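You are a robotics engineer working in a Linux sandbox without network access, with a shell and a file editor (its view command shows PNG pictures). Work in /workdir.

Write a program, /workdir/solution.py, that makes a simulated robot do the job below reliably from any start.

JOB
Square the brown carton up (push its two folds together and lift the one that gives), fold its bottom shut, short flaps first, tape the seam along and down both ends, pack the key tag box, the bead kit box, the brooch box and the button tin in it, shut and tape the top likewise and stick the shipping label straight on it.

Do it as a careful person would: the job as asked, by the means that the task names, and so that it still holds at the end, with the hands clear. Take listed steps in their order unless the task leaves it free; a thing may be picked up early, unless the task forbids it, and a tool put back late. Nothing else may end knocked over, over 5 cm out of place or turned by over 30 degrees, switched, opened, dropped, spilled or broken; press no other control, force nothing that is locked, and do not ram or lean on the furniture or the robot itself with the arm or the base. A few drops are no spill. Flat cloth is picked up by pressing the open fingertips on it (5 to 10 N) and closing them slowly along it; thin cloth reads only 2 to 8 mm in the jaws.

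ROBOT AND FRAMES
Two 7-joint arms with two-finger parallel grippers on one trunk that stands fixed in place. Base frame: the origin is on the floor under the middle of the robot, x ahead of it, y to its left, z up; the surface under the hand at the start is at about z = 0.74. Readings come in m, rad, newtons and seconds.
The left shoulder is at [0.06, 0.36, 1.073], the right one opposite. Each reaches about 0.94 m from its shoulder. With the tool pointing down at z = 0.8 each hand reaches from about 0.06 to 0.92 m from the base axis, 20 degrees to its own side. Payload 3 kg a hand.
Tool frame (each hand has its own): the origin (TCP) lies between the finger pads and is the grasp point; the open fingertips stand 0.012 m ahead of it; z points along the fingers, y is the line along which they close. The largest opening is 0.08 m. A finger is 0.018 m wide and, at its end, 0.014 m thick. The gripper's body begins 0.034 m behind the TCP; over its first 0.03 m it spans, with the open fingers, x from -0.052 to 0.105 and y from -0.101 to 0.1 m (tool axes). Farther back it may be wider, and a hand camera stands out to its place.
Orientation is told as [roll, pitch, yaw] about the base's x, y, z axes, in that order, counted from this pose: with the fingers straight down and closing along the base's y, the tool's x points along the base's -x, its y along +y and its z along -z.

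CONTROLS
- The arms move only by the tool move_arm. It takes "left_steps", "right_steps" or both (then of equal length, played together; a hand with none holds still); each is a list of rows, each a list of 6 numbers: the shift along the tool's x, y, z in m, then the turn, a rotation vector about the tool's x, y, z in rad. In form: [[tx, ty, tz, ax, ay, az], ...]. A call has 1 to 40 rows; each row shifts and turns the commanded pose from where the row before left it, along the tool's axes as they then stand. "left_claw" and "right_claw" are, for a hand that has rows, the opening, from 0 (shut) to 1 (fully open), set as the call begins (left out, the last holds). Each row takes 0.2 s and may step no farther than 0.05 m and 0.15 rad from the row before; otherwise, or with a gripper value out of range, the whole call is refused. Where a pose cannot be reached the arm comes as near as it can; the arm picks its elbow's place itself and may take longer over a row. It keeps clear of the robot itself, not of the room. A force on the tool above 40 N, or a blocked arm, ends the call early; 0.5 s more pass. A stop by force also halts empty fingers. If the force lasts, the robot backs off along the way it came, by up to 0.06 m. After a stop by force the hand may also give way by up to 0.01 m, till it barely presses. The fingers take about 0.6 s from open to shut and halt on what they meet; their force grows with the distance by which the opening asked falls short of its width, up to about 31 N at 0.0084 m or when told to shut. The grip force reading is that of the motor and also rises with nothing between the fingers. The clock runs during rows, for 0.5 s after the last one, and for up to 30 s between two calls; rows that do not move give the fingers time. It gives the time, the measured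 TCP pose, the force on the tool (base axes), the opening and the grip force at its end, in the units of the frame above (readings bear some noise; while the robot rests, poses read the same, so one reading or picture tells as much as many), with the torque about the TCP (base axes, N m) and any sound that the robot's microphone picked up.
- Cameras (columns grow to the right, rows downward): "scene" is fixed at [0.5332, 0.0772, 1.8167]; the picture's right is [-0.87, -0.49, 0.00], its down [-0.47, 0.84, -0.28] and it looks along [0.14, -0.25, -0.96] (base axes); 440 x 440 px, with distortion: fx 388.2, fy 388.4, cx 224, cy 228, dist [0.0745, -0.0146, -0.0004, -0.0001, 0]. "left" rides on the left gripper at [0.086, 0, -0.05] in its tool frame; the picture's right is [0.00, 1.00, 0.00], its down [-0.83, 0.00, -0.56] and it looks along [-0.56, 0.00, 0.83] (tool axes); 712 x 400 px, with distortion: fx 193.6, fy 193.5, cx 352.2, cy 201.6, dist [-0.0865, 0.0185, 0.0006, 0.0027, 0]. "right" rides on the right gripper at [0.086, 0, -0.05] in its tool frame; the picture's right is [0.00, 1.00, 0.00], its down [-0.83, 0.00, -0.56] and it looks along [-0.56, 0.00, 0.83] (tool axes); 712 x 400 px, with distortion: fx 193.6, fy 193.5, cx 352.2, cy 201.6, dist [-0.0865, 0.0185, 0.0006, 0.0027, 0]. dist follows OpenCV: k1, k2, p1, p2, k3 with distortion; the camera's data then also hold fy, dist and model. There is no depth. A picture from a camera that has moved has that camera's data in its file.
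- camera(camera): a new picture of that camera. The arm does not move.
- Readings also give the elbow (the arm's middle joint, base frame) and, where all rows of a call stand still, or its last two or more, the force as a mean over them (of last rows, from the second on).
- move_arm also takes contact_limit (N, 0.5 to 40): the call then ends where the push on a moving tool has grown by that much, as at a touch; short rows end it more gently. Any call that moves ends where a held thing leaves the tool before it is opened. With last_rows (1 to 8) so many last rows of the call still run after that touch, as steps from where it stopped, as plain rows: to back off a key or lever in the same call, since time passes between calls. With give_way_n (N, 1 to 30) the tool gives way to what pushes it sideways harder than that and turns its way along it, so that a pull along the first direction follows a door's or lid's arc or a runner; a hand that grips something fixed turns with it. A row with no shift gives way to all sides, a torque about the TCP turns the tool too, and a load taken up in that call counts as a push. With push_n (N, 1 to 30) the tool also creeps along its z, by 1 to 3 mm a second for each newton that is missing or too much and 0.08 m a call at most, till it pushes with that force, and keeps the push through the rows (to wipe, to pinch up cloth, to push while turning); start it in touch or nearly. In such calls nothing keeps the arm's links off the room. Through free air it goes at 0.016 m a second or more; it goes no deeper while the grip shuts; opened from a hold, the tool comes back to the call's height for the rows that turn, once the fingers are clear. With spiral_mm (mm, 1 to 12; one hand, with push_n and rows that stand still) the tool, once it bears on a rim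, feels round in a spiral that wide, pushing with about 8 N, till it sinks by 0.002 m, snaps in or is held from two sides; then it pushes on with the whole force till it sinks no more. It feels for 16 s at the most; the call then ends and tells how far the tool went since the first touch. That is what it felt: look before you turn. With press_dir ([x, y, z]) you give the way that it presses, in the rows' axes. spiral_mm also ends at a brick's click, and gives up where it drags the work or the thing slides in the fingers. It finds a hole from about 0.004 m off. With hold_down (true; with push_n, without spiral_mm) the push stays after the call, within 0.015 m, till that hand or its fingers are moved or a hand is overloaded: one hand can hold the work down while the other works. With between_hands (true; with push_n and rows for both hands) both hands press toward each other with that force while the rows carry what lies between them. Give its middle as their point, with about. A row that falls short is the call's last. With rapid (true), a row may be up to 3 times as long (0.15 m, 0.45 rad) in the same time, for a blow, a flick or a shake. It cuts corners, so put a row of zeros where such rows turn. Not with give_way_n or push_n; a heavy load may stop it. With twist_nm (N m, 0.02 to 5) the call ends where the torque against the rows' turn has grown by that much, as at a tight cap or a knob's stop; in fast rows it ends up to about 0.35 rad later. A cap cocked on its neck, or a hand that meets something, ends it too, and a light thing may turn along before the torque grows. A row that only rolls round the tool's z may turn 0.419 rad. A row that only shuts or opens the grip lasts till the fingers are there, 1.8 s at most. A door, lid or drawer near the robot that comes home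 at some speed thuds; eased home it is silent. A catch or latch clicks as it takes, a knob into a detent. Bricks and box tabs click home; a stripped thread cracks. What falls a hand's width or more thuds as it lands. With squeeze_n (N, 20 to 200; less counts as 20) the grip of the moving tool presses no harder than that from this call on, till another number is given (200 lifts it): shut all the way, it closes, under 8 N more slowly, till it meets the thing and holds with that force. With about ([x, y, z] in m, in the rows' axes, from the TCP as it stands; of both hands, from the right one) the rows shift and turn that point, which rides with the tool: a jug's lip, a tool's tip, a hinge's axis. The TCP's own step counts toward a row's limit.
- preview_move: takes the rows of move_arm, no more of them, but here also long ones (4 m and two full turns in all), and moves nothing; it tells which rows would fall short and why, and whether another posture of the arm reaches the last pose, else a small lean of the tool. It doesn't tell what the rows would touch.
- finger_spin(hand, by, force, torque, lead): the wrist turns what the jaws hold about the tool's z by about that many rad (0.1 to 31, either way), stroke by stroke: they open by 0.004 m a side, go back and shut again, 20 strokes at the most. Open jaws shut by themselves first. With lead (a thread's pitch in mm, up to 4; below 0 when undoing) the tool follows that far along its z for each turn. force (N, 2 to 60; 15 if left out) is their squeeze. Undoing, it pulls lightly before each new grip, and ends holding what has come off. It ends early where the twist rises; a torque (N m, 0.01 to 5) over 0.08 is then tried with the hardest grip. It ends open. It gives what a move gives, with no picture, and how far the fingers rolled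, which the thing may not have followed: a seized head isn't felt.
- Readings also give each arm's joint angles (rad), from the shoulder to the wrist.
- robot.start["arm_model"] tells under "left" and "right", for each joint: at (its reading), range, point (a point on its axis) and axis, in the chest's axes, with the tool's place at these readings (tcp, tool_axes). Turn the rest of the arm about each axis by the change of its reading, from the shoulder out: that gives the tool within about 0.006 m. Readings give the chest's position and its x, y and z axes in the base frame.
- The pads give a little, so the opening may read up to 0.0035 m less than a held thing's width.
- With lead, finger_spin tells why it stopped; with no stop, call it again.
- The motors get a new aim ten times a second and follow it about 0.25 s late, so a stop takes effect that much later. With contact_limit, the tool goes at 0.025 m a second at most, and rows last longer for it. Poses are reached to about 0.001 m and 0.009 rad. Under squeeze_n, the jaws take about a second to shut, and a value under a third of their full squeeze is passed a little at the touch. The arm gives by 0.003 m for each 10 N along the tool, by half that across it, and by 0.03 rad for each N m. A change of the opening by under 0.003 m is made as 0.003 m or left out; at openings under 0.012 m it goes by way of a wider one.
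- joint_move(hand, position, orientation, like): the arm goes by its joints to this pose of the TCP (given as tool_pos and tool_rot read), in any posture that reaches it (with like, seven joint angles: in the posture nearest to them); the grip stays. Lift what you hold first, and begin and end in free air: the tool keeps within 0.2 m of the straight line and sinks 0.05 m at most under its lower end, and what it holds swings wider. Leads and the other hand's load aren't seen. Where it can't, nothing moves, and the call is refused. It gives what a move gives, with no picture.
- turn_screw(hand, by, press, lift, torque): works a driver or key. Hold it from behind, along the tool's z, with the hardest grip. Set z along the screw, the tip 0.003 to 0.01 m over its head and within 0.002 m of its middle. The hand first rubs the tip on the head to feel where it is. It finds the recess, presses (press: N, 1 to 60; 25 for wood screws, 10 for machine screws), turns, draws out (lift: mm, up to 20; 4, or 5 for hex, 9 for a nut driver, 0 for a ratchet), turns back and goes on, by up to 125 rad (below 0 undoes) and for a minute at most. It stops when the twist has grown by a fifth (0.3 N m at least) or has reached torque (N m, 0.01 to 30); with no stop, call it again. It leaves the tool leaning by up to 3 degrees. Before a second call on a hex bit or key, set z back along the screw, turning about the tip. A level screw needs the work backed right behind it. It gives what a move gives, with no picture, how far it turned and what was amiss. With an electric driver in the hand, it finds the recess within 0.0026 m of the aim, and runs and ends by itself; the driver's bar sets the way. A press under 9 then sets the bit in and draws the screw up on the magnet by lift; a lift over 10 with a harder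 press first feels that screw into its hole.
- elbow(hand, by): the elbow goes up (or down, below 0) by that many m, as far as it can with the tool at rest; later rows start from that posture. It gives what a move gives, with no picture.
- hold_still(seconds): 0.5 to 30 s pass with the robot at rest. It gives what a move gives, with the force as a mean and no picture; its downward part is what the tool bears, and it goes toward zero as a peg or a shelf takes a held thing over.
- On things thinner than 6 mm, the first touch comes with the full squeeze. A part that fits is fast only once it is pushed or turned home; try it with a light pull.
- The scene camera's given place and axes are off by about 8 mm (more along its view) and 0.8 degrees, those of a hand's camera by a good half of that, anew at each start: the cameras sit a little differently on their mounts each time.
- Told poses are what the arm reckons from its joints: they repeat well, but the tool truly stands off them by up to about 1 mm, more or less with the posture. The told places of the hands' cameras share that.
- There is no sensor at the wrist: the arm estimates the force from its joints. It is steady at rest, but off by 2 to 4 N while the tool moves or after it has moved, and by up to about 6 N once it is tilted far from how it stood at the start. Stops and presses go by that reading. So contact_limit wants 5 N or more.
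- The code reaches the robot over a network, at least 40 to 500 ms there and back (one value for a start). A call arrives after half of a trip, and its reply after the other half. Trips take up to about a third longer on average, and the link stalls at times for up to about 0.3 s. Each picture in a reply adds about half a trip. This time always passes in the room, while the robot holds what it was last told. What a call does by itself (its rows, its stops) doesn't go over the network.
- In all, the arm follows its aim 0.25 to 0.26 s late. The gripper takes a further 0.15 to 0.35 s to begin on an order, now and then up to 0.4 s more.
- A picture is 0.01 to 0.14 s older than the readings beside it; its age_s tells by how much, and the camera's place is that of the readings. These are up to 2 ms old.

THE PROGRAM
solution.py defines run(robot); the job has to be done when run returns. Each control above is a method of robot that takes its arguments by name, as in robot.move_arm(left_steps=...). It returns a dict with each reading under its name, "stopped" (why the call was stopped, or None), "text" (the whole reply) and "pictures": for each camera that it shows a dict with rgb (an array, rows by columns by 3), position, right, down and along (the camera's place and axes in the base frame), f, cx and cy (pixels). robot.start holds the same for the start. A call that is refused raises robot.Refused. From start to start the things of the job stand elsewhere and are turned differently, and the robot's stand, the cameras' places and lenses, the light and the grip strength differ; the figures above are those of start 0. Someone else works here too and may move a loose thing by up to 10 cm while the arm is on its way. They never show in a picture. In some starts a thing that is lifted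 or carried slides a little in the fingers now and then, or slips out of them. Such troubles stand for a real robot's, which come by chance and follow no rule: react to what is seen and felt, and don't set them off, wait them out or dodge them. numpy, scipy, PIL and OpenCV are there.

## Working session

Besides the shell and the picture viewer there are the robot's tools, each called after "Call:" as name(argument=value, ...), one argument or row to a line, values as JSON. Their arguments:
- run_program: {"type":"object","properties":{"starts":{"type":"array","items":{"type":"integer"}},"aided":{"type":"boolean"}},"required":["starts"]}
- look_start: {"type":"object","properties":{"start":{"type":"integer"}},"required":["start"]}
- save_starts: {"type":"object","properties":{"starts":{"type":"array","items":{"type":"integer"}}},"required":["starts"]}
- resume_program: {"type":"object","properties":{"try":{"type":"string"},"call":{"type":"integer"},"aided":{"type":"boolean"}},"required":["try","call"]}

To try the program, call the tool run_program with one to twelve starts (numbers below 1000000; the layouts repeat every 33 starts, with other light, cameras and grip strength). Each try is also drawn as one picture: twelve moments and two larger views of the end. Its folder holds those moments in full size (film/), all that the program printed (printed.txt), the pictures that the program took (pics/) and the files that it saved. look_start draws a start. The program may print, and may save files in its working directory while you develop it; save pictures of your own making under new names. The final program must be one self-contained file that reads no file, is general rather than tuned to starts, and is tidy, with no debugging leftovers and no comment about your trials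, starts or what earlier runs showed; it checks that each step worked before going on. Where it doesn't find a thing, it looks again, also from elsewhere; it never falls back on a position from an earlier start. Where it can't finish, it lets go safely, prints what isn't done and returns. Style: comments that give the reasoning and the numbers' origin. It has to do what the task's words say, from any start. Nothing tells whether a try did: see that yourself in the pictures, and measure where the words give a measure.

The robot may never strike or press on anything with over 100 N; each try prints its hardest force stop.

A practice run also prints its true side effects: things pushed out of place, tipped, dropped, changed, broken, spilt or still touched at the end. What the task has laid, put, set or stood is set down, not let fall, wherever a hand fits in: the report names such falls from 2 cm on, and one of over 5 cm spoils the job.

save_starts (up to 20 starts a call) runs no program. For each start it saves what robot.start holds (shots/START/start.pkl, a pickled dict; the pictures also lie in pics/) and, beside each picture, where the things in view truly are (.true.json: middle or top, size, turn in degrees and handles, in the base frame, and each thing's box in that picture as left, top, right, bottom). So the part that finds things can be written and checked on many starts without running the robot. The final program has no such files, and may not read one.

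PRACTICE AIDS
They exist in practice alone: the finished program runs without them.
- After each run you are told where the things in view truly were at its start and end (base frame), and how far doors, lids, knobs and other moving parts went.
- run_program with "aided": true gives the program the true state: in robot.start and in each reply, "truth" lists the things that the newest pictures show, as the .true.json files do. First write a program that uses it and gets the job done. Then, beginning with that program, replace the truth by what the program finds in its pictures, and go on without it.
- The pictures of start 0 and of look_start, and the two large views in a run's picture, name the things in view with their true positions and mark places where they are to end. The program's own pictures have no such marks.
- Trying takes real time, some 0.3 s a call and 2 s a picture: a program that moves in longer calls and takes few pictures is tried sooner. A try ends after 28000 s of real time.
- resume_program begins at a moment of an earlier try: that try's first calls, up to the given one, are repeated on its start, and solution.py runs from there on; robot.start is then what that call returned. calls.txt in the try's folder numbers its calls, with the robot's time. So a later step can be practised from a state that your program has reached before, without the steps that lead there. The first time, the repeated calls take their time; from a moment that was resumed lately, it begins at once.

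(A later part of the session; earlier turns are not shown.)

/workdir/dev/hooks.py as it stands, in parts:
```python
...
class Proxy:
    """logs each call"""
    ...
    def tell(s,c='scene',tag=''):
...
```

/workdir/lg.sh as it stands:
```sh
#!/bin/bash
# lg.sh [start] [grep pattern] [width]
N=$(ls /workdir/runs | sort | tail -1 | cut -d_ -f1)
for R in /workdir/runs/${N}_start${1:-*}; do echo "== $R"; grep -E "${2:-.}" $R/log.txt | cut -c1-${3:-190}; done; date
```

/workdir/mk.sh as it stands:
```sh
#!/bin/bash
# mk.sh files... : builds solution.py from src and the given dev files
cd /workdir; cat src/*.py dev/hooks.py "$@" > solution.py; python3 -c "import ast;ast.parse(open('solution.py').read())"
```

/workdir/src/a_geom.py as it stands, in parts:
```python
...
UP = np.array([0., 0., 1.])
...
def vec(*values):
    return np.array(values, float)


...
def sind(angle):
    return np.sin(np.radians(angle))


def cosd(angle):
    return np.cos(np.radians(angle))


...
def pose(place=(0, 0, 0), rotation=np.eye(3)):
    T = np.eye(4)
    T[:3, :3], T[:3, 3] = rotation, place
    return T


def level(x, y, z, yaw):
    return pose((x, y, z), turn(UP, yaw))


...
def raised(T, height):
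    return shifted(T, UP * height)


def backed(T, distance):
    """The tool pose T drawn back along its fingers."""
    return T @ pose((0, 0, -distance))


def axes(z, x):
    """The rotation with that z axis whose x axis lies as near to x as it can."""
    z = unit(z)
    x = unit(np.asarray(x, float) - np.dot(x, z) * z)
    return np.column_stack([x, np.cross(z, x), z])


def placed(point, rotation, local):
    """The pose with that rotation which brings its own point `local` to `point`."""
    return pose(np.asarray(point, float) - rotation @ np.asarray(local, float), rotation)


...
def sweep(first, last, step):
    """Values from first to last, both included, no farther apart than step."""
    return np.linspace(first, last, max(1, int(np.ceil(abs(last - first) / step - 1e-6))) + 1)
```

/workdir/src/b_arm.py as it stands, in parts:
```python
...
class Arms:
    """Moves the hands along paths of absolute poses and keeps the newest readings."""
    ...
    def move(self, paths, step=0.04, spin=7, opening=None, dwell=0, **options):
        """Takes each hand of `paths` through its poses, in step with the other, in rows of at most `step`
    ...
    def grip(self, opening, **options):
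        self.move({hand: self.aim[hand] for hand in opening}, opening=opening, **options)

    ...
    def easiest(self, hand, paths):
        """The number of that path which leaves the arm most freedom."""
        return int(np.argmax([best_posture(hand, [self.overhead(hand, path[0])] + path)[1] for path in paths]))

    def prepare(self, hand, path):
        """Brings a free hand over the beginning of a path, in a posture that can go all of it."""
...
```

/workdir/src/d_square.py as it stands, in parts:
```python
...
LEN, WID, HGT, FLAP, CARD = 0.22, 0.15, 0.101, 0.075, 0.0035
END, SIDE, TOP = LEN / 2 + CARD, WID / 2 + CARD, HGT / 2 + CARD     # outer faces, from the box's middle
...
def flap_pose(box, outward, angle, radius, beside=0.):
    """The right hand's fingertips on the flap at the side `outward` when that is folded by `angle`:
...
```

```bash
cd /workdir; cat dev/ph.py; echo ------; cat dev/x6.py; echo -----; cat dev/x7.py
```

```text
def true_flat(r):
    t=r.truth['brown carton']; return level(*t['centre'][:2],TABLE,t['yaw'])@pose((0.075,0,0))
def true_box(r,xh=(0.3,-1,0)):
    """upright box from the walls seen"""
    T={}; xh=np.array(xh,float)
    for cam in ('scene','right','left'):
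        r.camera(camera=cam); T.update({n:r.truth[n] for n in r.fresh})
        if 'back wall' in T and 'brown carton' in T: break
    c={n:np.array(T[n]['centre']) for n in ('brown carton','back wall','left wall','right wall') if n in T}
    if 'back wall' in T: u=np.array(T['back wall']['pivot'])-c['back wall']
    else: u=turn(UP,T['brown carton']['yaw'])[:,0]
    u[2]=0; u=unit(u)*np.sign(u@xh)
    if 'brown carton' in c and 'back wall' in c: m=(c['brown carton']+c['back wall'])/2
    elif 'left wall' in c and 'right wall' in c: m=(c['left wall']+c['right wall'])/2
    else: m=np.array(T['inside']['top']); m[2]=c['brown carton'][2]
    B=level(*m,heading(u)); log('  BOX',np.round(m,4),round(heading(u),1),sorted(c)); return B
def square_up(r,b,C):
    st=lambda a,p=0.003,rise=0,down=0: fold_poses(C,a,p,rise,down)
    pre={h:raised(T,0.08) for h,T in st(0,-0.012).items()}
    main=together([st(a) for a in range(20,136,5)])
    b.prepare('left',[pre['left'],st(0)['left']]+main['left'][:19])
    b.prepare('right',[pre['right'],st(0)['right']]+main['right'])
    b.move(pre,opening={'left':0.04,'right':0.04})
    b.move(st(0,-0.012),step=0.012)
    b.move(st(0,0.007),step=0.004)
    def lifted(p):
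        H=st(0,p); H['left']=shifted(H['left'],UP*0.04+C[:3,0]*0.002); return H
    b.move(lifted(0.007),step=0.006)
    b.move(lifted(0.017),step=0.003); r.tell()
    def press(a): return max(0.004,0.017-0.075*(1-cosd(a))*1.1)
    b.move(together([st(14,press(14),10),st(18,press(18),5),st(22,press(22),0)]),step=0.006)
    b.move(together([st(a,press(a)) for a in range(25,71,5)]),step=0.01,spin=3); r.tell()
    b.move(together([st(a,0.006,down=0.003) for a in range(75,91,5)]),step=0.006); r.tell()
    b.move(together([st(a,0.006,down=0.003) for a in range(95,106,5)]),step=0.006); r.tell()
    b.move({'right':st(105,0.006,down=0.005)['right']},step=0.003)
    L=b.aim['left']
    b.move({'left':[shifted(L,-C[:3,0]*0.02+UP*0.02),shifted(L,-C[:3,0]*0.13+UP*0.15)]},step=0.02); r.tell()
    b.move({'right':[st(a,0.002,down=0.005)['right'] for a in range(110,131,5)]},step=0.008)
    b.move({'right':[st(a,0.002,down=0.004)['right'] for a in (135,137)]},step=0.004); r.tell()
    b.move({'right':[st(a,0.0,down=0.003)['right'] for a in range(130,79,-5)]},step=0.012)
    b.move({'right':shifted(b.aim['right'],C[:3,0]*0.03+UP*0.06)},step=0.01); r.tell()
def RX(a): return pose(rotation=turn((1,0,0),a))
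def turn_over(r,b,box,goal,along):
    way=quarter_turn(box,goal); P={}
    for h in HANDS:
        opts=[[clamp_pose(h,box,along,-0.025,n)]+[clamp_pose(h,B,along,0.006,n) for B in way]+[clamp_pose(h,goal,along,-0.02,n)] for n in (-8,0,8)]
        P[h]=opts[b.easiest(h,opts)]
        b.prepare(h,P[h])
    b.move({h:P[h][0] for h in HANDS},opening={h:0.035 for h in HANDS})
    b.move({h:P[h][1] for h in HANDS},step=0.006); r.tell()
    b.move({h:P[h][2:-2] for h in HANDS},step=0.02,spin=5); r.tell()
    b.move({h:P[h][-2] for h in HANDS},step=0.008); r.tell()
    b.move({h:P[h][-1] for h in HANDS},step=0.008)
    b.move({h:shifted(P[h][-1],UP*0.15+(1 if h=='right' else -1)*0.02*goal[:3,0]) for h in HANDS}); r.tell()
def park(b,h):
    T=pose((0.4,0.4 if h=='left' else -0.55,1.15),DOWN)
    b.move({h:b.overhead(h,b.aim[h])}); b.swing(h,T,best_posture(h,[T,T])[0])
def edge_stroke(r,b,B,out,gap):
    S=[flap_pose(B,out,a,FLAP+0.0005) for a in sweep(0,90,6)]; over=raised(S[0],0.02)
    b.move({'right':raised(b.aim['right'],max(0,over[2,3]-b.aim['right'][2,3]))})
    b.move({'right':over},opening={'right':gap})
    b.move({'right':S[0]},step=0.01)
    b.move({'right':S[1:]},step=0.012); r.tell()
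    b.move({'right':S[-3:4:-2]},step=0.02)
def crease(r,b,B,out,g=0.012,d=0.0175):
    P=lambda a: flap_pose(B,out,a,0.042,0.029) if a<=90 else flap_pose(B,out,a,0.028,0.015)
    b.move({'right':P(30)},opening={'right':0.03})
    b.move({'right':[P(a) for a in (*sweep(36,90,9),100,110,120)]},step=0.012)
    try: b.move({'right':raised(flap_pose(B,out,90,g/2-CARD/2-0.001),0.001-d)},opening={'right':g})
    except Trouble as e: log(e)
    r.hold_still(seconds=5); r.tell()
    b.move({'right':P(120)},opening={'right':0.03},dwell=1)
    b.move({'right':[P(a) for a in (100,80,60)]},step=0.02); r.tell(tag='REST')
def fold_flaps(r,b,B):
    b.prepare('right',[flap_pose(B,o,a,FLAP) for o in ((1,0),(-1,0),(0,1),(0,-1)) for a in (0,90,0)])
    for out in ((1,0),(-1,0)):
        edge_stroke(r,b,B,out,0); crease(r,b,B,out)
    B=true_box(r)
    for out in ((0,1),(0,-1)): edge_stroke(r,b,B,out,0.05)
    r.tell()
def true_gun(r,b):
    T=level(0.55,-0.5,1.05,150)@pose(rotation=DOWN); b.prepare('right',[T,T]); b.move({'right':T}); r.tell('right')
    t=r.truth['red tape gun']; return level(*t['centre'][:2],TABLE+GUN_MIDDLE,t['yaw'])
def spin_box(r,b,box,goal,by):
    """turn by `by` degrees (negative)"""
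    done=0.
    while abs(by-done)>1:
        now=level(*(box[:3,3]+(goal[:3,3]-box[:3,3])*done/by),heading(box[:3,0])+done)
        psi=heading(now[:3,0]); first=wrap(psi+77,90)-77
        if by<0 and first<-119: first+=90
        if by>0 and first>-35: first-=90
        reach=END if round((first-psi)/90)%2==0 else SIDE
        part=np.clip(by-done,-122-first,-32-first)
        way=[level(*(box[:3,3]+(goal[:3,3]-box[:3,3])*(done+a)/by),first+a) for a in sweep(0,part,6)]
        P={h:[raised(spin_pose(h,way[0],reach+0.025),0.07),spin_pose(h,way[0],reach+0.025)]+[spin_pose(h,F,reach-0.004) for F in way]+[spin_pose(h,way[-1],reach+0.025),raised(spin_pose(h,way[-1],reach+0.025),0.07)] for h in HANDS}
        for h in HANDS: b.prepare(h,P[h])
        b.move({h:P[h][:2] for h in HANDS},opening={h:0.06 for h in HANDS},step=0.03)
        b.move({h:P[h][2] for h in HANDS},step=0.006)
        b.move({h:P[h][3:-2] for h in HANDS},step=0.02,spin=6)
        b.move({h:P[h][-2:] for h in HANDS},step=0.015); r.tell()
        done+=part
RR=ROLLER_RADIUS
def pass_path(B,l0=-54,l1=-20,l2=-10,lc=-64,xe=-0.045,depth=0.055):
    g=lambda x,z,l:gun_pose(B,x,z,l)
    return [g(END+RR+0.04,TOP+0.08,l0),g(END+RR+0.02,TOP-depth,l0),g(END+RR,TOP-depth,l0),g(END+RR,TOP,l0)]+[g(END+RR*cosd(a),TOP+RR*sind(a),l0+(l1-l0)*a/90) for a in (30,60,90)]+[g(END-0.04,TOP+RR,l2),g(xe,TOP+RR,l2),g(xe,TOP+RR,lc),g(xe+0.03,TOP+0.08,lc)]
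def take_gun(r,b,gun,P):
    H=gun@GUN_GRIP; up=raised(H,0.27); app=raised(P[0],max(0,1.05-P[0][2,3]))
    ways=[[up,level(0.7,-0.45,1.08,heading(gun[:3,0])+m)@GUN_GRIP,app] for m in (-70,0,60)]
    opts=[[raised(H,0.1),H]+w+P+w[::-1]+[H] for w in ways]
    i=b.easiest('right',opts); b.prepare('right',opts[i]); log('way',i)
    b.move({'right':raised(H,0.07)},opening={'right':0.05})
    b.move({'right':H},step=0.015); b.grip({'right':0})
    b.move({'right':raised(H,0.03)},step=0.01)
    b.move({'right':ways[i]},step=0.03,spin=6); r.tell()
    return ways[i]
def heard(b,what):
    return sum(l.count(what) for l in b.now['text'].split('\n') if l.startswith('heard'))
def feel(b,hand,direction,want,give,reach):
    b.move({hand:b.aim[hand]},dwell=1); free=b.force(hand); gone=0
    while gone<reach:
        F=(free-b.force(hand))@direction
        if abs(F-want)<1.5: return gone
        d=min((want-F)*give,0.004); gone+=d
        b.move({hand:shifted(b.aim[hand],d*direction)},dwell=2)
    raise Trouble('nothing felt')
def tape_way(B):
    g=lambda x,z,l:gun_pose(B,x,z,l)
    return [g(END+RR+0.04,TOP+0.08,-56),g(END+RR+0.012,TOP-0.052,-56),g(END+RR+0.006,TOP,-56),g(END+RR,TOP+RR+0.01,-35),g(END-0.012,TOP+RR+0.008,-10),g(-0.015,TOP+RR,-10),g(0.03,TOP+RR+0.11,-20)]
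def tape_pass(r,b,B):
    P=tape_way(B); rips=0
    b.move({'right':P[:2]},step=0.02)
    log('wall',feel(b,'right',-B[:3,0],7,0.0007,0.03))
    b.move({'right':raised(b.aim['right'],0.047)},step=0.005)
    b.move({'right':P[2:5]},step=0.012,spin=5)
    log('top',feel(b,'right',-UP,8,0.0004,0.02))
    b.move({'right':shifted(b.aim['right'],-B[:3,0]*(END+0.003))},step=0.008)
    b.move({'right':[raised(b.aim['right'],0.02),P[-1]]},step=0.015)
    r.tell('left')
def put_gun(r,b,gun,way):
    H=gun@GUN_GRIP
    b.move({'right':way[::-1]},step=0.03,spin=6)
    b.move({'right':raised(H,0.02)},step=0.02)
    b.move({'right':H},step=0.005)
    b.grip({'right':0.05})
    b.move({'right':raised(H,0.15)},step=0.02); r.tell('right')
def hold(r,b,B):
    b.prepare('left',[hold_pose(B,0.08),hold_pose(B,0)])
    b.move({'left':hold_pose(B,0.07)},opening={'left':0.08})
    b.move({'left':hold_pose(B,-0.007)},step=0.008)
def unhold(r,b,B):
    b.move({'left':hold_pose(B,0.07)},step=0.015); r.tell('left')
    b.move({'left':b.overhead('left',b.aim['left'])})
def spin_box(r,b,box,goal,by):
    want=heading(box[:3,0])+by; first_time=True
    def both(F,reach,h=0.): return {k:raised(spin_pose(k,F,reach),h) for k in HANDS}
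    while abs(by)>3:
        psi=heading(box[:3,0]); first=wrap(psi+77,90)-77
        if by<0 and first<-117: first+=90
        if by>0 and first>-37: first-=90
        reach=END if round((first-psi)/90)%2==0 else SIDE
        part=np.clip(by,-124-first,-30-first)
        way=[level(*(box[:3,3]+(goal[:3,3]-box[:3,3])*a/part),first+a) for a in sweep(0,part,6)]
        if first_time:
            for h in HANDS: b.prepare(h,[raised(spin_pose(h,way[0],END+0.025),0.07)]+[spin_pose(h,level(*box[:3,3],a),END) for a in (*sweep(first,-124,15),*sweep(-124,-30,15))])
        else:
            b.move(together([both(level(*box[:3,3],a),END+0.025,0.07) for a in sweep(last,first,15)]))
        first_time=False
        b.move(together([both(way[0],reach+0.025,0.07),both(way[0],reach+0.025)]),opening={h:0.06 for h in HANDS},step=0.03)
        b.move(both(way[0],reach-0.005),step=0.006)
        b.move(together([both(F,reach-0.005) for F in way]),step=0.02,spin=6)
        b.move(together([both(way[-1],reach+0.025),both(way[-1],reach+0.025,0.07)]),step=0.015)
        last=first+part
        box=true_box(r,turn(UP,psi+part)[:,0]); by=by-part-wrap(heading(box[:3,0])-psi-part)
    return true_box(r)
------
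def run(robot):
    r=Proxy(robot); b=Arms(r); C=true_flat(r); park(b,'right')
    square_up(r,b,C)
    lying=raised(C,SIDE)@RX(90)
    up=level(0.65,-0.22,0.866,-85)
    turn_over(r,b,lying,up,0.02)
    park(b,'left'); r.tell(); B=true_box(r)
    fold_flaps(r,b,B); true_box(r)
-----
def run(robot):
    r=Proxy(robot,205); b=Arms(r)
    B=level(0.6265,-0.2025,0.866,-51.3)
    B=spin_box(r,b,B,level(0.64,-0.23,0.866,0),-87+51.3)
    park(b,'left'); park(b,'right')
    lying=level(0.66,-0.25,TABLE+SIDE+0.002,-87)@RX(90)
    turn_over(r,b,B@RX(180),lying,-0.02)
    turn_over(r,b,lying,level(0.65,-0.25,0.795,-87),0.035)
    park(b,'left'); park(b,'right')
    true_box(r)
```

```bash
cd /workdir; ls runs | tail -5; ls runs/082_start15 runs/082_start15/pics | head -40; cat dev/x8.py; cat kk.py kt.py v.py col.py dev/cam.py; cat runs/082_start15/log.txt | tail -8
```

```text
078_start15
079_start15
080_start15
081_start15
082_start15
runs/082_start15:
calls.txt
film
film.png
log.txt
pics
printed.txt
solution.py

runs/082_start15/pics:
250_scene.json
250_scene.png
257_scene.json
257_scene.png
258_scene.json
258_scene.png
270_scene.json
270_scene.png
272_scene.json
272_scene.png
274_scene.json
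274_scene.png
277_scene.json
277_scene.png
283_scene.json
283_scene.png
285_scene.json
285_scene.png
287_scene.json
287_scene.png
290_scene.json
290_scene.png
295_scene.json
295_scene.png
296_right.json
296_right.png
297_left.json
297_left.png
def run(robot):
    r=Proxy(robot); b=Arms(r); C=true_flat(r); park(b,'right')
    L=C@placed((-0.16,0,0.007),axes((0,0,-1),(-1,0,0)),(0,0,0.012))
    b.prepare('left',[raised(L,0.05),L]); b.move({'left':raised(L,0.03)},opening={'left':0.04}); b.move({'left':raised(L,-0.009)},step=0.005)
    for lean in (0,8,20,35,-8,-20,-35):
        R=axes((sind(lean),0,-cosd(lean)),(1,0,0))
        T=lambda y,z:C@placed((0.11,y,0.007+z+0.009*abs(sind(lean))),R,(0,0,0.012))
        if lean==0: b.prepare('right',[T(0,0.03),T(0,0)])
        b.move({'right':T(0,0.02)},opening={'right':0.03}); r.quiet=True
        b.move({'right':T(0,-0.006)},step=0.005); F=[]
        for y in (0.015,-0.015):
            b.move({'right':T(y,-0.006)},step=0.005); F.append(b.force('right'))
        log('LEAN',lean,(F[0]-F[1])/2,(F[0]+F[1])/2)
        b.move({'right':T(-0.015,0.02)}); log('LEAN zero',b.force('right'))
    r.tell()
import os,glob; os.chdir('/workdir/tmp')
for f in sorted(glob.glob('/workdir/src/[a-d]_*.py')): exec(open(f).read())
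np.set_printoptions(precision=2,suppress=True,linewidth=170)
ROLLER=vec(0.141,-0.050,0); RR=0.012
def gun_pose(B,x,z,lean,G,y=0.0):
    a=vec(sind(lean),0,-cosd(lean)); s=vec(cosd(lean),0,sind(lean))
    return B@placed(vec(x,y,z),np.column_stack([a,s,np.cross(a,s)]),ROLLER)@G
def grasp(t,cam,a=-0.042): return pose((a,-0.0165,0),axes((sind(t),0,-cosd(t)),(cam,0,0)))
def show(h,q,path,every=4):
    tr=list(follow(h,q,path))
    for Q,P,F in tr[::every]+tr[-1:]: print(Q[0],'E',P[0,3],'W',P[0,4],'%.2f@%d'%(F.min(),F.argmin()+1))
def tape_paths(B,G,l0=-58,l1=-12,l2=40,l3=75,lc=26):
    g=lambda x,z,l:gun_pose(B,x,z,l,G)
    p1=[g(END+RR+0.03,TOP+0.05,l0),g(END+RR+0.02,TOP-0.045,l0),g(END+RR,TOP-0.045,l0),g(END+RR,TOP,l0)]+[g(END+RR*cosd(a),TOP+RR*sind(a),l0+(l1-l0)*a/90) for a in (30,60,90)]
    p2=[g(END,TOP+RR,l1),g(0,TOP+RR,(l1+l2)/2),g(-END,TOP+RR,l2)]
    p3=[g(-END,TOP+RR,l2)]+[g(-END-RR*sind(a),TOP+RR*cosd(a),l2+(l3-l2)*a/90) for a in (30,60,90)]+[g(-END-RR,TOP-0.045,l3),g(-END-RR,TOP-0.045,50),g(-END-RR,TOP-0.045,lc),g(-END-RR-0.03,TOP,lc)]
    return p1,p2,p3
import os; os.chdir('/workdir/tmp')
exec(open('/workdir/dev/core.py').read()); exec(open('/workdir/dev/kin.py').read())
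S=pickle.load(open('/workdir/shots/1/start.pkl','rb'))
CH={h:Chain(S['arm_model'][h]) for h in HANDS}
np.set_printoptions(precision=3,suppress=True,linewidth=160)
def track(h,path,q=None,show=1,name=''):
    c=CH[h]; q=c.q0 if q is None else q
    T=c.fk(q)[0]; worst=0; mm=9
    for k,B in enumerate(path):
        n=max(1,int(max(np.linalg.norm(B[:3,3]-T[:3,3])/0.04,angle_between(T,B)/10)))
        for i in range(n):
            q,e=c.ik(blend(T,B,(i+1)/n),q,iters=14)
            worst=max(worst,e); mm=min(mm,c.margin(q).min())
        q,e=c.ik(B,q,iters=30); T=B
        if show:
            M,P,Ax=c.fk(q); print(name,h,k,q,'err %.3f'%e,'margin %.2f j%d'%(c.margin(q).min(),c.margin(q).argmin()+1),'elbow',P[3],'wrist',P[4])
    return q,worst,mm
exec(open('/workdir/dev/cam.py').read())
def loadview(f):
    f=f if f.startswith('/') else '/workdir/'+f
    d=json.load(open(f.replace('.png','.json'))); d['rgb']=np.array(Image.open(f).convert('RGB')); return View(d)
def grid(im,xr,yr,res,st=0.02,flip=True):
    im=im.copy()
    if flip: im=np.ascontiguousarray(im[::-1])
    H=im.shape[0]; o=im.copy()
    for x in np.arange(np.ceil(xr[0]/st)*st,xr[1],st):
        u=int(round((x-xr[0])/res)); cv2.line(o,(u,0),(u,H),(255,255,255),1); cv2.putText(im,'%d'%round(x*1000),(u+2,10),0,0.33,(255,255,0),1)
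    for y in np.arange(np.ceil(yr[0]/st)*st,yr[1],st):
        v=int(round((y-yr[0])/res)); v=H-1-v if flip else v; cv2.line(o,(0,v),(im.shape[1],v),(255,255,255),1); cv2.putText(im,'%d'%round(y*1000),(2,v-2),0,0.33,(255,255,0),1)
    return cv2.addWeighted(im,0.8,o,0.2,0)
def save(name,im): Image.fromarray(im).save('/workdir/tmp/'+name)
def best(h,T,n=12,seed=0):
    c=CH[h]; rng=np.random.default_rng(seed); out=[]
    for i in range(n):
        q0=c.q0 if i==0 else np.clip(c.q0+rng.normal(0,0.9,7),c.lo,c.hi)
        q,e=c.ik(T,q0,iters=70)
        if e<1e-3: out.append((c.margin(q).min(),q))
    out.sort(key=lambda x:-x[0]); return out
import sys, numpy as np
from PIL import Image, ImageDraw
# usage: v.py out cols scale file[:x0,y0,x1,y1][:r180] ...
out,cols,scale=sys.argv[1],int(sys.argv[2]),float(sys.argv[3])
ims=[]
for f in sys.argv[4:]:
    p=f.split(':'); im=Image.open(p[0]).convert('RGB')
    for q in p[1:]:
        if q[0]=='r': im=im.rotate(int(q[1:]),expand=True)
        else: im=im.crop(tuple(map(int,q.split(','))))
    im=im.resize((int(im.width*scale),int(im.height*scale)),Image.LANCZOS)
    ImageDraw.Draw(im).text((3,3),p[0].split('/')[-1],fill='yellow')
    ims.append(im)
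w=max(i.width for i in ims);h=max(i.height for i in ims)
o=Image.new('RGB',(w*cols,h*((len(ims)+cols-1)//cols)))
for k,i in enumerate(ims): o.paste(i,(w*(k%cols),h*(k//cols)))
o.save(out)
exec(open('/workdir/kk.py').read())
HS=np.array([(0,y,-0.064,0.035) for y in (-0.07,-0.035,0,0.035,0.07)]+[(0.08,0,-0.075,0.03),(-0.02,0,-0.07,0.035),(0,0.03,-0.02,0.02),(0,-0.03,-0.02,0.02)])
def balls(hand,Q):
    """n x m x 4 spheres"""
    R,p,P,D=chain(hand,Q); out=[]
    def seg(a,b,r,n):
        for s in np.linspace(0,1,n): out.append(np.c_[a+(b-a)*s,np.full(len(a),r)])
    seg(P[:,0],P[:,2],0.065,5); seg(P[:,3],P[:,3],0.075,1)
    fz=D[:,4]*MIRROR[hand][4]
    seg(P[:,4]-fz*0.33,P[:,4],0.062,7)
    w=p-R[:,:,2]*0.207
    seg(w-R[:,:,2]*0.04,w+R[:,:,2]*0.09,0.05,4)
    for s in HS: out.append(np.c_[p+R@s[:3],np.full(len(p),s[3])])
    return np.stack(out,1)
GS=np.array([(a,-0.0165,0,0.018) for a in (-0.14,-0.11,-0.08,-0.05)]+[(0.038+0.03*cosd(t),0.007+0.03*sind(t),0,0.032) for t in range(0,360,60)]+[(0.125,-0.04,0,0.03)])
def gunballs(Ts,G):
    return np.array([np.c_[at(T@inv(G),GS[:,:3]),GS[:,3]] for T in Ts])
def gap(A,B):
    d=np.linalg.norm(A[...,:,None,:3]-B[...,None,:,:3],axis=-1)-A[...,:,None,3]-B[...,None,:,3]
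    return d.min((-1,-2))
def track(h,q,path): return np.array([Q[0] for Q,_,_ in follow(h,q,path)]),densify(path)
def half_pass(B,G,l0=-54,l1=-20,l2=-5,lc=-64,xe=-0.045,depth=0.055):
    g=lambda x,z,l:gun_pose(B,x,z,l,G)
    return [g(END+RR+0.04,TOP+0.08,l0),g(END+RR+0.02,TOP-depth,l0),g(END+RR,TOP-depth,l0),g(END+RR,TOP,l0)]+[g(END+RR*cosd(a),TOP+RR*sind(a),l0+(l1-l0)*a/90) for a in (30,60,90)]+[g(END-0.04,TOP+RR,l2),g(xe,TOP+RR,l2),g(xe,TOP+RR,lc),g(xe+0.03,TOP+0.08,lc)]
def hold_both(B,x,z,lean=40,yaw=-20):
    R=turn(UP,yaw)@axes(vec(sind(lean),0,-cosd(lean)),(0,0,1))
    return B@placed(vec(x,0,TOP+z),R,(-0.009,0,0.012))
class View:
    def __init__(s,pic):
        s.rgb=np.asarray(pic['rgb']); s.p=np.array(pic['position'],float)
        u,_,v=np.linalg.svd(np.array([pic['right'],pic['down'],pic['along']],float)); s.R=u@v
        s.K=np.array([[pic['f'],0,pic['cx']],[0,pic.get('fy',pic['f']),pic['cy']],[0,0,1.]])
        s.dist=np.array(pic.get('dist',np.zeros(5)),float)
    def project(s,P):
        q=(np.asarray(P,float)-s.p)@s.R.T
        z=np.where(q[...,2]>1e-3,q[...,2],np.nan)
        x,y=q[...,0]/z,q[...,1]/z; r2=x*x+y*y; k1,k2,p1,p2,k3=s.dist
        g=1+r2*(k1+r2*(k2+r2*k3))
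        u=x*g+2*p1*x*y+p2*(r2+2*x*x); v=y*g+p1*(r2+2*y*y)+2*p2*x*y
        return np.stack([s.K[0,0]*u+s.K[0,2],s.K[1,1]*v+s.K[1,2]],-1)
    def rays(s,px):
        px=np.asarray(px,float).reshape(-1,1,2)
        n=cv2.undistortPointsIter(px,s.K,s.dist,None,None,(cv2.TERM_CRITERIA_COUNT,30,0)).reshape(-1,2)
        return np.c_[n,np.ones(len(n))]@s.R
    def on_level(s,px,z):
        d=s.rays(px); return s.p+d*((z-s.p[2])/d[:,2])[:,None]
    def plan(s,T,xr,yr,res):
        X,Y=np.meshgrid(np.arange(xr[0],xr[1],res),np.arange(yr[0],yr[1],res))
        uv=np.nan_to_num(s.project(at(T,np.stack([X,Y,0*X],-1))),nan=-9).astype(np.float32)
        return cv2.remap(s.rgb,uv[...,0],uv[...,1],cv2.INTER_LINEAR)
#242 t467  L [0.683 -0.102 0.833] F[0.8 2.5 -2.5] w0.0349 R [0.698 -0.395 0.832] F[4.7 1 3.9] w0.0349 
#243 t468  L [0.681 -0.082 0.983] F[-1.3 1.4 -3.2] w0.0349 R [0.7 -0.414 0.983] F[4.8 -0.4 3.1] w0.0349 
  TRUTH#244  btf=-0 bw=92 ftf=1 lbf=90 ltf=-0 lw=88 rbf=90 rtf=0 rw=88 carton [0.573, -0.258, 0.792] yaw 93.0 tilt 90
#245 t469  L [0.681 -0.082 1.101] F[-0.7 2.7 -1.6] w0.0349 
#246 t473 joint_move L [0.4 0.4 1.15] F[-0.3 0.6 0.6] w0.0349 q[0.89 -0.99 -0.71 2.46 -0.58 1.54 0.47] 
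#247 t474  R [0.681 -0.407 1.101] F[3.3 -0.1 4.6] w0.0349 
#248 t478 joint_move R [0.4 -0.55 1.15] F[0.6 0.1 2.9] w0.0349 q[0.66 -0.93 -0.85 2.34 -0.64 1.53 0.09] 
  BOX [0.649 -0.254 0.792] -87 ['brown carton']
```

```bash
cd /workdir; cat > dev/x7.py <<'EOF'
def run(robot):
    r=Proxy(robot,248); b=Arms(r)
    B=level(0.649,-0.254,0.792,-87)
    b.prepare('right',[flap_pose(B,o,a,FLAP) for o in ((1,0),(-1,0),(0,1),(0,-1)) for a in (0,90,0)])
    def out_stroke(out,a0,a1,gap):
        S=[flap_pose(B,out,a,FLAP+0.0005,-CARD*min(1,-a/45) if a<0 else 0) for a in sweep(a0,a1,6)]; over=raised(S[0],0.025)
        b.move({'right':raised(b.aim['right'],max(0,0.96-b.aim['right'][2,3]))})
        b.move({'right':[raised(over,0.96-over[2,3]),over]},opening={'right':gap})
        b.move({'right':S[0]},step=0.01)
        b.move({'right':S[1:]},step=0.012); r.tell(tag='held %s %d'%(out,a1))
        b.move({'right':raised(S[-1],0.96-S[-1][2,3])},step=0.02); r.tell(tag='rest')
    out_stroke((1,0),0,-20,0)
    out_stroke((-1,0),0,-40,0)
    out_stroke((0,-1),0,-60,0.05)
    out_stroke((0,1),0,-90,0.05)
    r.hold_still(seconds=30); r.tell(tag='30s'); r.tell('right')
EOF
./mk.sh dev/ph.py dev/x7.py
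```

```text
(no output)
```

Call:
resume_program(
  try="082_start15",
  call=248,
  aided=true,
)

```text
start 15: the program crashed; ended at 503 s after 20 calls; force stops 1, the hardest at 49 N; side effects: none; picture: runs/083_start15/film.png
truly, at the start (base frame, m): brown carton middle [0.623, -0.202, 0.742], turned -93.0 degrees; key tag box middle [0.573, 0.063, 0.754], turned 80.0 degrees; brown carton inside top [0.578, -0.2, 0.818], turned -93.0 degrees; bead kit box middle [0.567, 0.178, 0.757], turned 12.0 degrees; brooch box middle [0.735, 0.208, 0.756], turned -22.0 degrees; button tin middle [0.725, 0.06, 0.754], turned 59.0 degrees; shipping label middle [0.835, 0.037, 0.815], turned -117.0 degrees; brown carton left wall middle [0.624, -0.167, 0.748], turned to 2.0 degrees (shut 90.0, open 0.0); brown carton left bottom flap middle [0.539, -0.163, 0.748], turned to 0.0 degrees (shut 90.0, open 0.0); brown carton front bottom flap middle [0.534, -0.198, 0.742], turned to 0.0 degrees (shut 90.0, open 0.0); brown carton back wall middle [0.616, -0.351, 0.751], turned to 178.0 degrees (shut 90.0, open 0.0); brown carton left top flap middle [0.709, -0.17, 0.748], turned to 0.0 degrees (shut 90.0, open 0.0); brown carton front top flap middle [0.711, -0.205, 0.742], turned to 0.0 degrees (shut 90.0, open 0.0); brown carton back bottom flap middle [0.527, -0.347, 0.751], turned to 0.0 degrees (shut 90.0, open 0.0); brown carton back top flap middle [0.705, -0.355, 0.751], turned to 0.0 degrees (shut 90.0, open 0.0); brown carton right wall middle [0.614, -0.387, 0.744], turned to 2.0 degrees (shut 90.0, open 0.0)
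truly, at the end (base frame, m): brown carton middle [0.573, -0.264, 0.792], turned 91.0 degrees; key tag box middle [0.573, 0.063, 0.754], turned 80.0 degrees; brown carton inside top [0.65, -0.263, 0.748], turned 91.0 degrees; bead kit box middle [0.567, 0.178, 0.757], turned 12.0 degrees; brooch box middle [0.735, 0.208, 0.756], turned -22.0 degrees; button tin middle [0.725, 0.06, 0.754], turned 59.0 degrees; shipping label middle [0.835, 0.037, 0.815], turned -117.0 degrees; brown carton front top flap middle [0.573, -0.264, 0.881], turned to 0.0 degrees (shut 90.0, open 0.0); brown carton right top flap middle [0.649, -0.15, 0.877], turned to 1.4 degrees (shut 90.0, open 0.0); brown carton left top flap middle [0.651, -0.373, 0.877], turned to -1.1 degrees (shut 90.0, open 0.0); brown carton front bottom flap middle [0.612, -0.264, 0.742], turned to 90.2 degrees (shut 90.0, open 0.0); brown carton back top flap middle [0.727, -0.258, 0.881], turned to -0.7 degrees (shut 90.0, open 0.0); brown carton right wall middle [0.649, -0.149, 0.792], turned to 88.1 degrees (shut 90.0, open 0.0); brown carton left wall middle [0.651, -0.373, 0.792], turned to 88.1 degrees (shut 90.0, open 0.0); brown carton right bottom flap middle [0.651, -0.187, 0.746], turned to 89.9 degrees (shut 90.0, open 0.0); brown carton left bottom flap middle [0.65, -0.335, 0.746], turned to 89.9 degrees (shut 90.0, open 0.0)
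truly, parts that move: brown carton left wall turns from 90 (shut) to 0 (open) degrees: 2 at the start, 2 to 135 on the way, 88.1 at the end; brown carton left bottom flap turns from 90 (shut) to 0 (open) degrees: 0 at the start, 0 to 147.6 on the way, 89.9 at the end; brown carton front bottom flap turns from 90 (shut) to 0 (open) degrees: 0 at the start, 0 to 90.3 on the way, 90.2 at the end; brown carton back wall turns from 90 (shut) to 0 (open) degrees: 178 at the start, 45 to 178 on the way, 91.9 at the end; brown carton left top flap turns from 90 (shut) to 0 (open) degrees: 0 at the start, -1.1 to 0.6 on the way, -1.1 at the end; brown carton front top flap turns from 90 (shut) to 0 (open) degrees: 0 at the start, 0 to 1.7 on the way, 0 at the end; brown carton back bottom flap turns from 90 (shut) to 0 (open) degrees: 0 at the start, 0 to 90.3 on the way, 90.2 at the end; brown carton back top flap turns from 90 (shut) to 0 (open) degrees: 0 at the start, -0.7 to 1.7 on the way, -0.7 at the end
Traceback (most recent call last):
  File "solution.py", line 643, in run
    out_stroke((0,-1),0,-60,0.05)
    ~~~~~~~~~~^^^^^^^^^^^^^^^^^^^
  File "solution.py", line 639, in out_stroke
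    b.move({'right':S[1:]},step=0.012); r.tell(tag='held %s %d'%(out,a1))
    ~~~~~~^^^^^^^^^^^^^^^^^^^^^^^^^^^^
  File "solution.py", line 277, in move
    raise Trouble(stopped)
<run_path>.Trouble: stopped in row 8 (right hand): the force on the tool passed its limit at 49 N (the readings are from after the stop); the commanded pose is now the measured one
```

```bash
cd /workdir; ./lg.sh 15 . 200 | tail -50
```

```text
== /workdir/runs/083_start15
#249 t477  R [0.4 -0.55 1.15] F[-1.8 -0.2 0.9] w0.0349 
#250 t482 joint_move R [0.67 -0.367 1.1] F[1 0.4 2.5] w0.0349 q[-1.46 0.82 1.7 2.05 -1.04 1.01 -2.57] 
#251 t483  R [0.671 -0.367 1.1] F[0.8 0.9 2.4] w0.0349 
#252 t484  R [0.67 -0.366 0.95] F[1.2 1.2 2.1] w0.0000 
#253 t486  R [0.67 -0.366 0.929] F[-1.1 -0.3 9.1] w0.0000 
#254 t487  R [0.672 -0.39 0.925] F[-0.6 -2 13.6] w0.0000 
  TRUTH#255 held (1, 0) -20 bbf=90 btf=-1 bw=92 fbf=90 ftf=0 lbf=90 ltf=-1 lw=88 rtf=0 carton [0.572, -0.265, 0.805] yaw 93.0 tilt 90
#256 t488  R [0.672 -0.391 0.959] F[0.2 -1.8 1.7] w0.0000 
  TRUTH#257 rest bbf=90 btf=-1 bw=92 fbf=90 ftf=0 lbf=90 ltf=-1 lw=88 rtf=-0 carton [0.574, -0.269, 0.792] yaw 92.0 tilt 90
#258 t489  R [0.672 -0.39 0.96] F[-1.8 -1.5 3.3] w0.0000 
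#259 t492  R [0.658 -0.139 0.951] F[-1.8 -0.7 2.9] w0.0000 
#260 t493  R [0.659 -0.139 0.929] F[0.5 -1.3 9.3] w0.0000 
#261 t495  R [0.656 -0.095 0.907] F[-1.7 -1.2 2.1] w0.0000 
  TRUTH#262 held (-1, 0) -40 bbf=90 btf=-1 bw=92 fbf=90 ftf=0 rbf=90 rtf=1 rw=88 carton [0.572, -0.264, 0.792] yaw 91.0 tilt 90
#263 t496  R [0.656 -0.094 0.96] F[1.1 -1.8 0.8] w0.0000 
  TRUTH#264 rest bbf=90 btf=-1 bw=92 fbf=90 ftf=0 ltf=-1 rbf=90 rtf=1 rw=88 carton [0.572, -0.264, 0.792] yaw 91.0 tilt 90
#265 t497  R [0.656 -0.094 0.96] F[0.4 -2.1 0.7] w0.0000 
#266 t500  R [0.568 -0.257 0.952] F[2.3 -1.4 3] w0.0496 
#267 t501  R [0.568 -0.256 0.93] F[0.4 -0.9 9.3] w0.0495 
#268 t503  R [0.526 -0.258 0.923] F[-0.4 -0.4 1.7] w0.0496 >> stopped in row 8 (right hand): the force on the tool passed its limit at 49 N (the readings are from after the stop); the commanded pose i
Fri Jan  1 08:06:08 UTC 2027
```

```bash
cd /workdir; cat > dev/x7.py <<'EOF'
def run(robot):
    r=Proxy(robot,248); b=Arms(r)
    B=level(0.649,-0.254,0.792,-87)
    def pack(x,y,top,yaws,lean,z,yy):
        R=B@pose((0,yy,z-0.792),axes((0,sind(lean),-cosd(lean)),(0,1,0)))
        opts=[]
        for yaw in yaws:
            G=level(x,y,top+0.002,yaw)@pose(rotation=axes((0,0,-1),(1,0,0)))
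            opts.append([raised(G,0.05),G,raised(G,0.25),raised(backed(R,0.03),0.13),backed(R,0.03),R])
        P=opts[b.easiest('right',opts)]; b.prepare('right',P)
        b.move({'right':P[0]},opening={'right':0.075}); b.move({'right':P[1]},step=0.015); b.grip({'right':0},squeeze_n=20)
        b.move({'right':P[2:4]}); b.move({'right':P[4:]},step=0.01,contact_limit=8); r.tell('right')
        b.grip({'right':0.075}); b.move({'right':P[4:2:-1]},step=0.015); r.tell('right')
    pack(0.573,0.063,0.768,(80,-100),25,0.95,0.02)
    pack(0.725,0.06,0.768,(0,45,90,135),25,0.838,0.02)
EOF
./mk.sh dev/ph.py dev/x7.py
```

```text
(no output)
```

Call:
resume_program(
  try="082_start15",
  call=248,
  aided=true,
)

```text
start 15: the program crashed; ended at 523 s after 17 calls; force stops 0; side effects: order buttons is still touched; order key tags was dropped, not set down; key tag box was let fall 17 cm into its place; picture: runs/084_start15/film.png
truly, at the start (base frame, m): brown carton middle [0.623, -0.202, 0.742], turned -93.0 degrees; key tag box middle [0.573, 0.063, 0.754], turned 80.0 degrees; brown carton inside top [0.578, -0.2, 0.818], turned -93.0 degrees; bead kit box middle [0.567, 0.178, 0.757], turned 12.0 degrees; brooch box middle [0.735, 0.208, 0.756], turned -22.0 degrees; button tin middle [0.725, 0.06, 0.754], turned 59.0 degrees; shipping label middle [0.835, 0.037, 0.815], turned -117.0 degrees; brown carton left wall middle [0.624, -0.167, 0.748], turned to 2.0 degrees (shut 90.0, open 0.0); brown carton left bottom flap middle [0.539, -0.163, 0.748], turned to 0.0 degrees (shut 90.0, open 0.0); brown carton front bottom flap middle [0.534, -0.198, 0.742], turned to 0.0 degrees (shut 90.0, open 0.0); brown carton back wall middle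 [0.616, -0.351, 0.751], turned to 178.0 degrees (shut 90.0, open 0.0); brown carton left top flap middle [0.709, -0.17, 0.748], turned to 0.0 degrees (shut 90.0, open 0.0); brown carton front top flap middle [0.711, -0.205, 0.742], turned to 0.0 degrees (shut 90.0, open 0.0); brown carton back bottom flap middle [0.527, -0.347, 0.751], turned to 0.0 degrees (shut 90.0, open 0.0); brown carton back top flap middle [0.705, -0.355, 0.751], turned to 0.0 degrees (shut 90.0, open 0.0); brown carton right wall middle [0.614, -0.387, 0.744], turned to 2.0 degrees (shut 90.0, open 0.0)
truly, at the end (base frame, m): brown carton middle [0.574, -0.258, 0.792], turned 93.0 degrees; key tag box middle [0.677, -0.252, 0.758], turned -177.0 degrees; brown carton inside top [0.651, -0.254, 0.748], turned 93.0 degrees; bead kit box middle [0.567, 0.178, 0.757], turned 12.0 degrees; brooch box middle [0.735, 0.208, 0.756], turned -22.0 degrees; button tin middle [0.676, -0.187, 0.985], turned -47.0 degrees; shipping label middle [0.835, 0.037, 0.815], turned -117.0 degrees; brown carton right top flap middle [0.645, -0.14, 0.877], turned to 0.1 degrees (shut 90.0, open 0.0); brown carton back top flap middle [0.728, -0.245, 0.881], turned to -0.6 degrees (shut 90.0, open 0.0); brown carton front top flap middle [0.574, -0.258, 0.881], turned to 0.5 degrees (shut 90.0, open 0.0); brown carton left top flap middle [0.656, -0.363, 0.877], turned to -0.0 degrees (shut 90.0, open 0.0); brown carton right wall middle [0.645, -0.14, 0.792], turned to 88.1 degrees (shut 90.0, open 0.0); brown carton back wall middle [0.727, -0.245, 0.792], turned to 91.9 degrees (shut 90.0, open 0.0); brown carton right bottom flap middle [0.648, -0.178, 0.746], turned to 89.9 degrees (shut 90.0, open 0.0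); brown carton back bottom flap middle [0.689, -0.247, 0.742], turned to 90.2 degrees (shut 90.0, open 0.0); brown carton left wall middle [0.656, -0.363, 0.792], turned to 88.1 degrees (shut 90.0, open 0.0)
truly, parts that move: brown carton left wall turns from 90 (shut) to 0 (open) degrees: 2 at the start, 2 to 88.1 on the way, 88.1 at the end; brown carton left bottom flap turns from 90 (shut) to 0 (open) degrees: 0 at the start, 0 to 89.9 on the way, 89.9 at the end; brown carton front bottom flap turns from 90 (shut) to 0 (open) degrees: 0 at the start, 0 to 90.2 on the way, 90.2 at the end; brown carton back wall turns from 90 (shut) to 0 (open) degrees: 178 at the start, 91.9 to 178 on the way, 91.9 at the end; brown carton left top flap turns from 90 (shut) to 0 (open) degrees: 0 at the start, 0 to 0 on the way, -0 at the end; brown carton front top flap turns from 90 (shut) to 0 (open) degrees: 0 at the start, 0 to 0.5 on the way, 0.5 at the end; brown carton back bottom flap turns from 90 (shut) to 0 (open) degrees: 0 at the start, 0 to 90.2 on the way, 90.2 at the end; brown carton back top flap turns from 90 (shut) to 0 (open) degrees: 0 at the start, -0.6 to 0 on the way, -0.6 at the end
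Traceback (most recent call last):
  File "solution.py", line 644, in run
    pack(0.725,0.06,0.768,(0,45,90,135),25,0.838,0.02)
    ~~~~^^^^^^^^^^^^^^^^^^^^^^^^^^^^^^^^^^^^^^^^^^^^^^
  File "solution.py", line 641, in pack
    b.move({'right':P[2:4]}); b.move({'right':P[4:]},step=0.01,contact_limit=8); r.tell('right')
    ~~~~~~^^^^^^^^^^^^^^^^^^
  File "solution.py", line 277, in move
    raise Trouble(stopped)
<run_path>.Trouble: the right hand fell short
```

```bash
cd /workdir; ./lg.sh 15 . 200 | tail -50
```

```text
== /workdir/runs/084_start15
#249 t477  R [0.4 -0.55 1.15] F[-1.9 -0.2 0.9] w0.0349 
#250 t480 joint_move R [0.554 0.048 1.1] F[0.2 0.2 1.4] w0.0349 q[0.23 0.31 0.53 1.63 -0.16 1.25 -0.6] 
#251 t482  R [0.573 0.064 0.821] F[0.3 2.4 1.8] w0.0750 
#252 t484  R [0.572 0.064 0.77] F[-0.2 0.2 1.3] w0.0750 
#253 t486  R [0.573 0.063 0.77] F[-0.3 0.7 1.4] w0.0437 
#254 t491  R [0.656 -0.254 1.108] F[-0.8 0.9 1.7] w0.0437 
#255 t498  R [0.668 -0.253 0.95] F[-0.9 -1 1.4] w0.0437 
  TRUTH#256  bbf=90 btf=-1 bw=92 ftf=0 lbf=90 ltf=-0 lw=88 rbf=90 rtf=0 rw=88 carton [0.572, -0.258, 0.792] yaw 93.0 tilt 90
#257 t500  R [0.669 -0.252 0.95] F[-0.8 -0.4 1.6] w0.0745 >> heard: thud
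#258 t502  R [0.656 -0.253 1.107] F[0.4 0.1 1.4] w0.0745 
  TRUTH#259  bbf=90 btf=-1 bw=92 fbf=90 ftf=0 ltf=-0 lw=88 rtf=0 rw=88 carton [0.574, -0.258, 0.792] yaw 93.0 tilt 90
#260 t504  R [0.656 -0.253 1.107] F[0.6 0.6 1.8] w0.0745 
#261 t510 joint_move R [0.602 -0.018 1.1] F[0.8 -0.5 1] w0.0745 q[1.4 0.44 -1.01 1.63 0.39 1.28 1.11] 
#262 t513  R [0.725 0.06 0.82] F[1.2 1.9 1.9] w0.0745 
#263 t515  R [0.725 0.06 0.771] F[0.2 0.1 1.1] w0.0745 
#264 t517  R [0.725 0.06 0.77] F[0 0 1.8] w0.0499 
#265 t522  R [0.67 -0.189 1] F[-1.1 -0.3 3.2] w0.0499 
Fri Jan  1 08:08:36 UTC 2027
```

```bash
cd /workdir; cat > dev/x7.py <<'EOF'
def run(robot):
    r=Proxy(robot,248); b=Arms(r)
    B=level(0.649,-0.254,0.792,-87)
    L=B@placed((-END+CARD/2,0,HGT/2+FLAP-0.003),axes((sind(25),0,-cosd(25)),(-1,0,0)),(0.009,0,0.012))
    L=B@placed((-END+CARD/2,0,HGT/2+FLAP-0.003),axes((0,0,-1),(-1,0,0)),(0,0,0.012))
    b.prepare('left',[raised(L,0.03),L]); b.move({'left':raised(L,0.02)},opening={'left':0.05}); b.move({'left':L},step=0.005)
    def fp(out,a):
        o=vec(*out,0); along=UP*cosd(a)-o*sind(a); face=o*cosd(a)+UP*sind(a)
        p=o*(END-CARD/2,SIDE-CARD/2,0)+(FLAP+0.0005)*along+UP*(HGT/2-0.003)
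        return B@placed(p,axes((0,0,-1),(1,0,0)),(0,0,0.012))
    b.prepare('right',[fp((1,0),a) for a in (0,-90,0)])
    def out_stroke(out,a0,a1,gap):
        S=[fp(out,a) for a in sweep(a0,a1,6)]; over=raised(S[0],0.025)
        b.move({'right':raised(b.aim['right'],max(0,0.96-b.aim['right'][2,3]))})
        b.move({'right':[raised(over,0.96-over[2,3]),over]},opening={'right':gap})
        b.move({'right':S[0]},step=0.01)
        for i in range(1,len(S),2):
            b.move({'right':S[i:i+2]},step=0.012,dwell=1); r.tell(tag='held %s %d'%(out,a1))
        b.move({'right':raised(S[-1],0.96-S[-1][2,3])},step=0.02); r.tell(tag='rest')
    out_stroke((1,0),0,-48,0.05)
EOF
./mk.sh dev/ph.py dev/x7.py
```

```text
(no output)
```

Call:
resume_program(
  try="082_start15",
  call=248,
  aided=true,
)

```text
start 15: the program ran to its end; ended at 497 s after 18 calls; force stops 0; side effects: order carton right top is still touched; picture: runs/085_start15/film.png
truly, at the start (base frame, m): brown carton middle [0.623, -0.202, 0.742], turned -93.0 degrees; key tag box middle [0.573, 0.063, 0.754], turned 80.0 degrees; brown carton inside top [0.578, -0.2, 0.818], turned -93.0 degrees; bead kit box middle [0.567, 0.178, 0.757], turned 12.0 degrees; brooch box middle [0.735, 0.208, 0.756], turned -22.0 degrees; button tin middle [0.725, 0.06, 0.754], turned 59.0 degrees; shipping label middle [0.835, 0.037, 0.815], turned -117.0 degrees; brown carton left wall middle [0.624, -0.167, 0.748], turned to 2.0 degrees (shut 90.0, open 0.0); brown carton left bottom flap middle [0.539, -0.163, 0.748], turned to 0.0 degrees (shut 90.0, open 0.0); brown carton front bottom flap middle [0.534, -0.198, 0.742], turned to 0.0 degrees (shut 90.0, open 0.0); brown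 carton back wall middle [0.616, -0.351, 0.751], turned to 178.0 degrees (shut 90.0, open 0.0); brown carton left top flap middle [0.709, -0.17, 0.748], turned to 0.0 degrees (shut 90.0, open 0.0); brown carton front top flap middle [0.711, -0.205, 0.742], turned to 0.0 degrees (shut 90.0, open 0.0); brown carton back bottom flap middle [0.527, -0.347, 0.751], turned to 0.0 degrees (shut 90.0, open 0.0); brown carton back top flap middle [0.705, -0.355, 0.751], turned to 0.0 degrees (shut 90.0, open 0.0); brown carton right wall middle [0.614, -0.387, 0.744], turned to 2.0 degrees (shut 90.0, open 0.0)
truly, at the end (base frame, m): brown carton middle [0.571, -0.259, 0.792], turned 93.0 degrees; key tag box middle [0.573, 0.063, 0.754], turned 80.0 degrees; bead kit box middle [0.567, 0.178, 0.757], turned 12.0 degrees; brooch box middle [0.735, 0.208, 0.756], turned -22.0 degrees; button tin middle [0.725, 0.06, 0.754], turned 59.0 degrees; shipping label middle [0.835, 0.037, 0.815], turned -117.0 degrees; brown carton right top flap middle [0.642, -0.14, 0.877], turned to -0.9 degrees (shut 90.0, open 0.0); brown carton left top flap middle [0.655, -0.378, 0.875], turned to -20.3 degrees (shut 90.0, open 0.0); brown carton right wall middle [0.643, -0.141, 0.792], turned to 88.1 degrees (shut 90.0, open 0.0); brown carton back top flap middle [0.725, -0.247, 0.881], turned to -0.6 degrees (shut 90.0, open 0.0); brown carton front top flap middle [0.572, -0.259, 0.881], turned to 0.5 degrees (shut 90.0, open 0.0); brown carton left wall middle [0.653, -0.364, 0.792], turned to 88.1 degrees (shut 90.0, open 0.0); brown carton right bottom flap middle [0.646, -0.179, 0.746], turned to 89.9 degrees (shut 90.0, open 0.0); brown carton back wall middle [0.725, -0.247,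 0.792], turned to 91.9 degrees (shut 90.0, open 0.0); brown carton left bottom flap middle [0.65, -0.326, 0.746], turned to 89.9 degrees (shut 90.0, open 0.0); red tape gun middle [0.725, -0.591, 0.769], turned -4.0 degrees
truly, parts that move: brown carton left wall turns from 90 (shut) to 0 (open) degrees: 2 at the start, 2 to 88.1 on the way, 88.1 at the end; brown carton left bottom flap turns from 90 (shut) to 0 (open) degrees: 0 at the start, 0 to 89.9 on the way, 89.9 at the end; brown carton front bottom flap turns from 90 (shut) to 0 (open) degrees: 0 at the start, 0 to 90.2 on the way, 90.2 at the end; brown carton back wall turns from 90 (shut) to 0 (open) degrees: 178 at the start, 91.9 to 178 on the way, 91.9 at the end; brown carton left top flap turns from 90 (shut) to 0 (open) degrees: 0 at the start, -47.1 to 0.3 on the way, -20.3 at the end; brown carton front top flap turns from 90 (shut) to 0 (open) degrees: 0 at the start, 0 to 0.5 on the way, 0.5 at the end; brown carton back bottom flap turns from 90 (shut) to 0 (open) degrees: 0 at the start, 0 to 90.2 on the way, 90.2 at the end; brown carton back top flap turns from 90 (shut) to 0 (open) degrees: 0 at the start, -0.6 to 0 on the way, -0.6 at the end
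```

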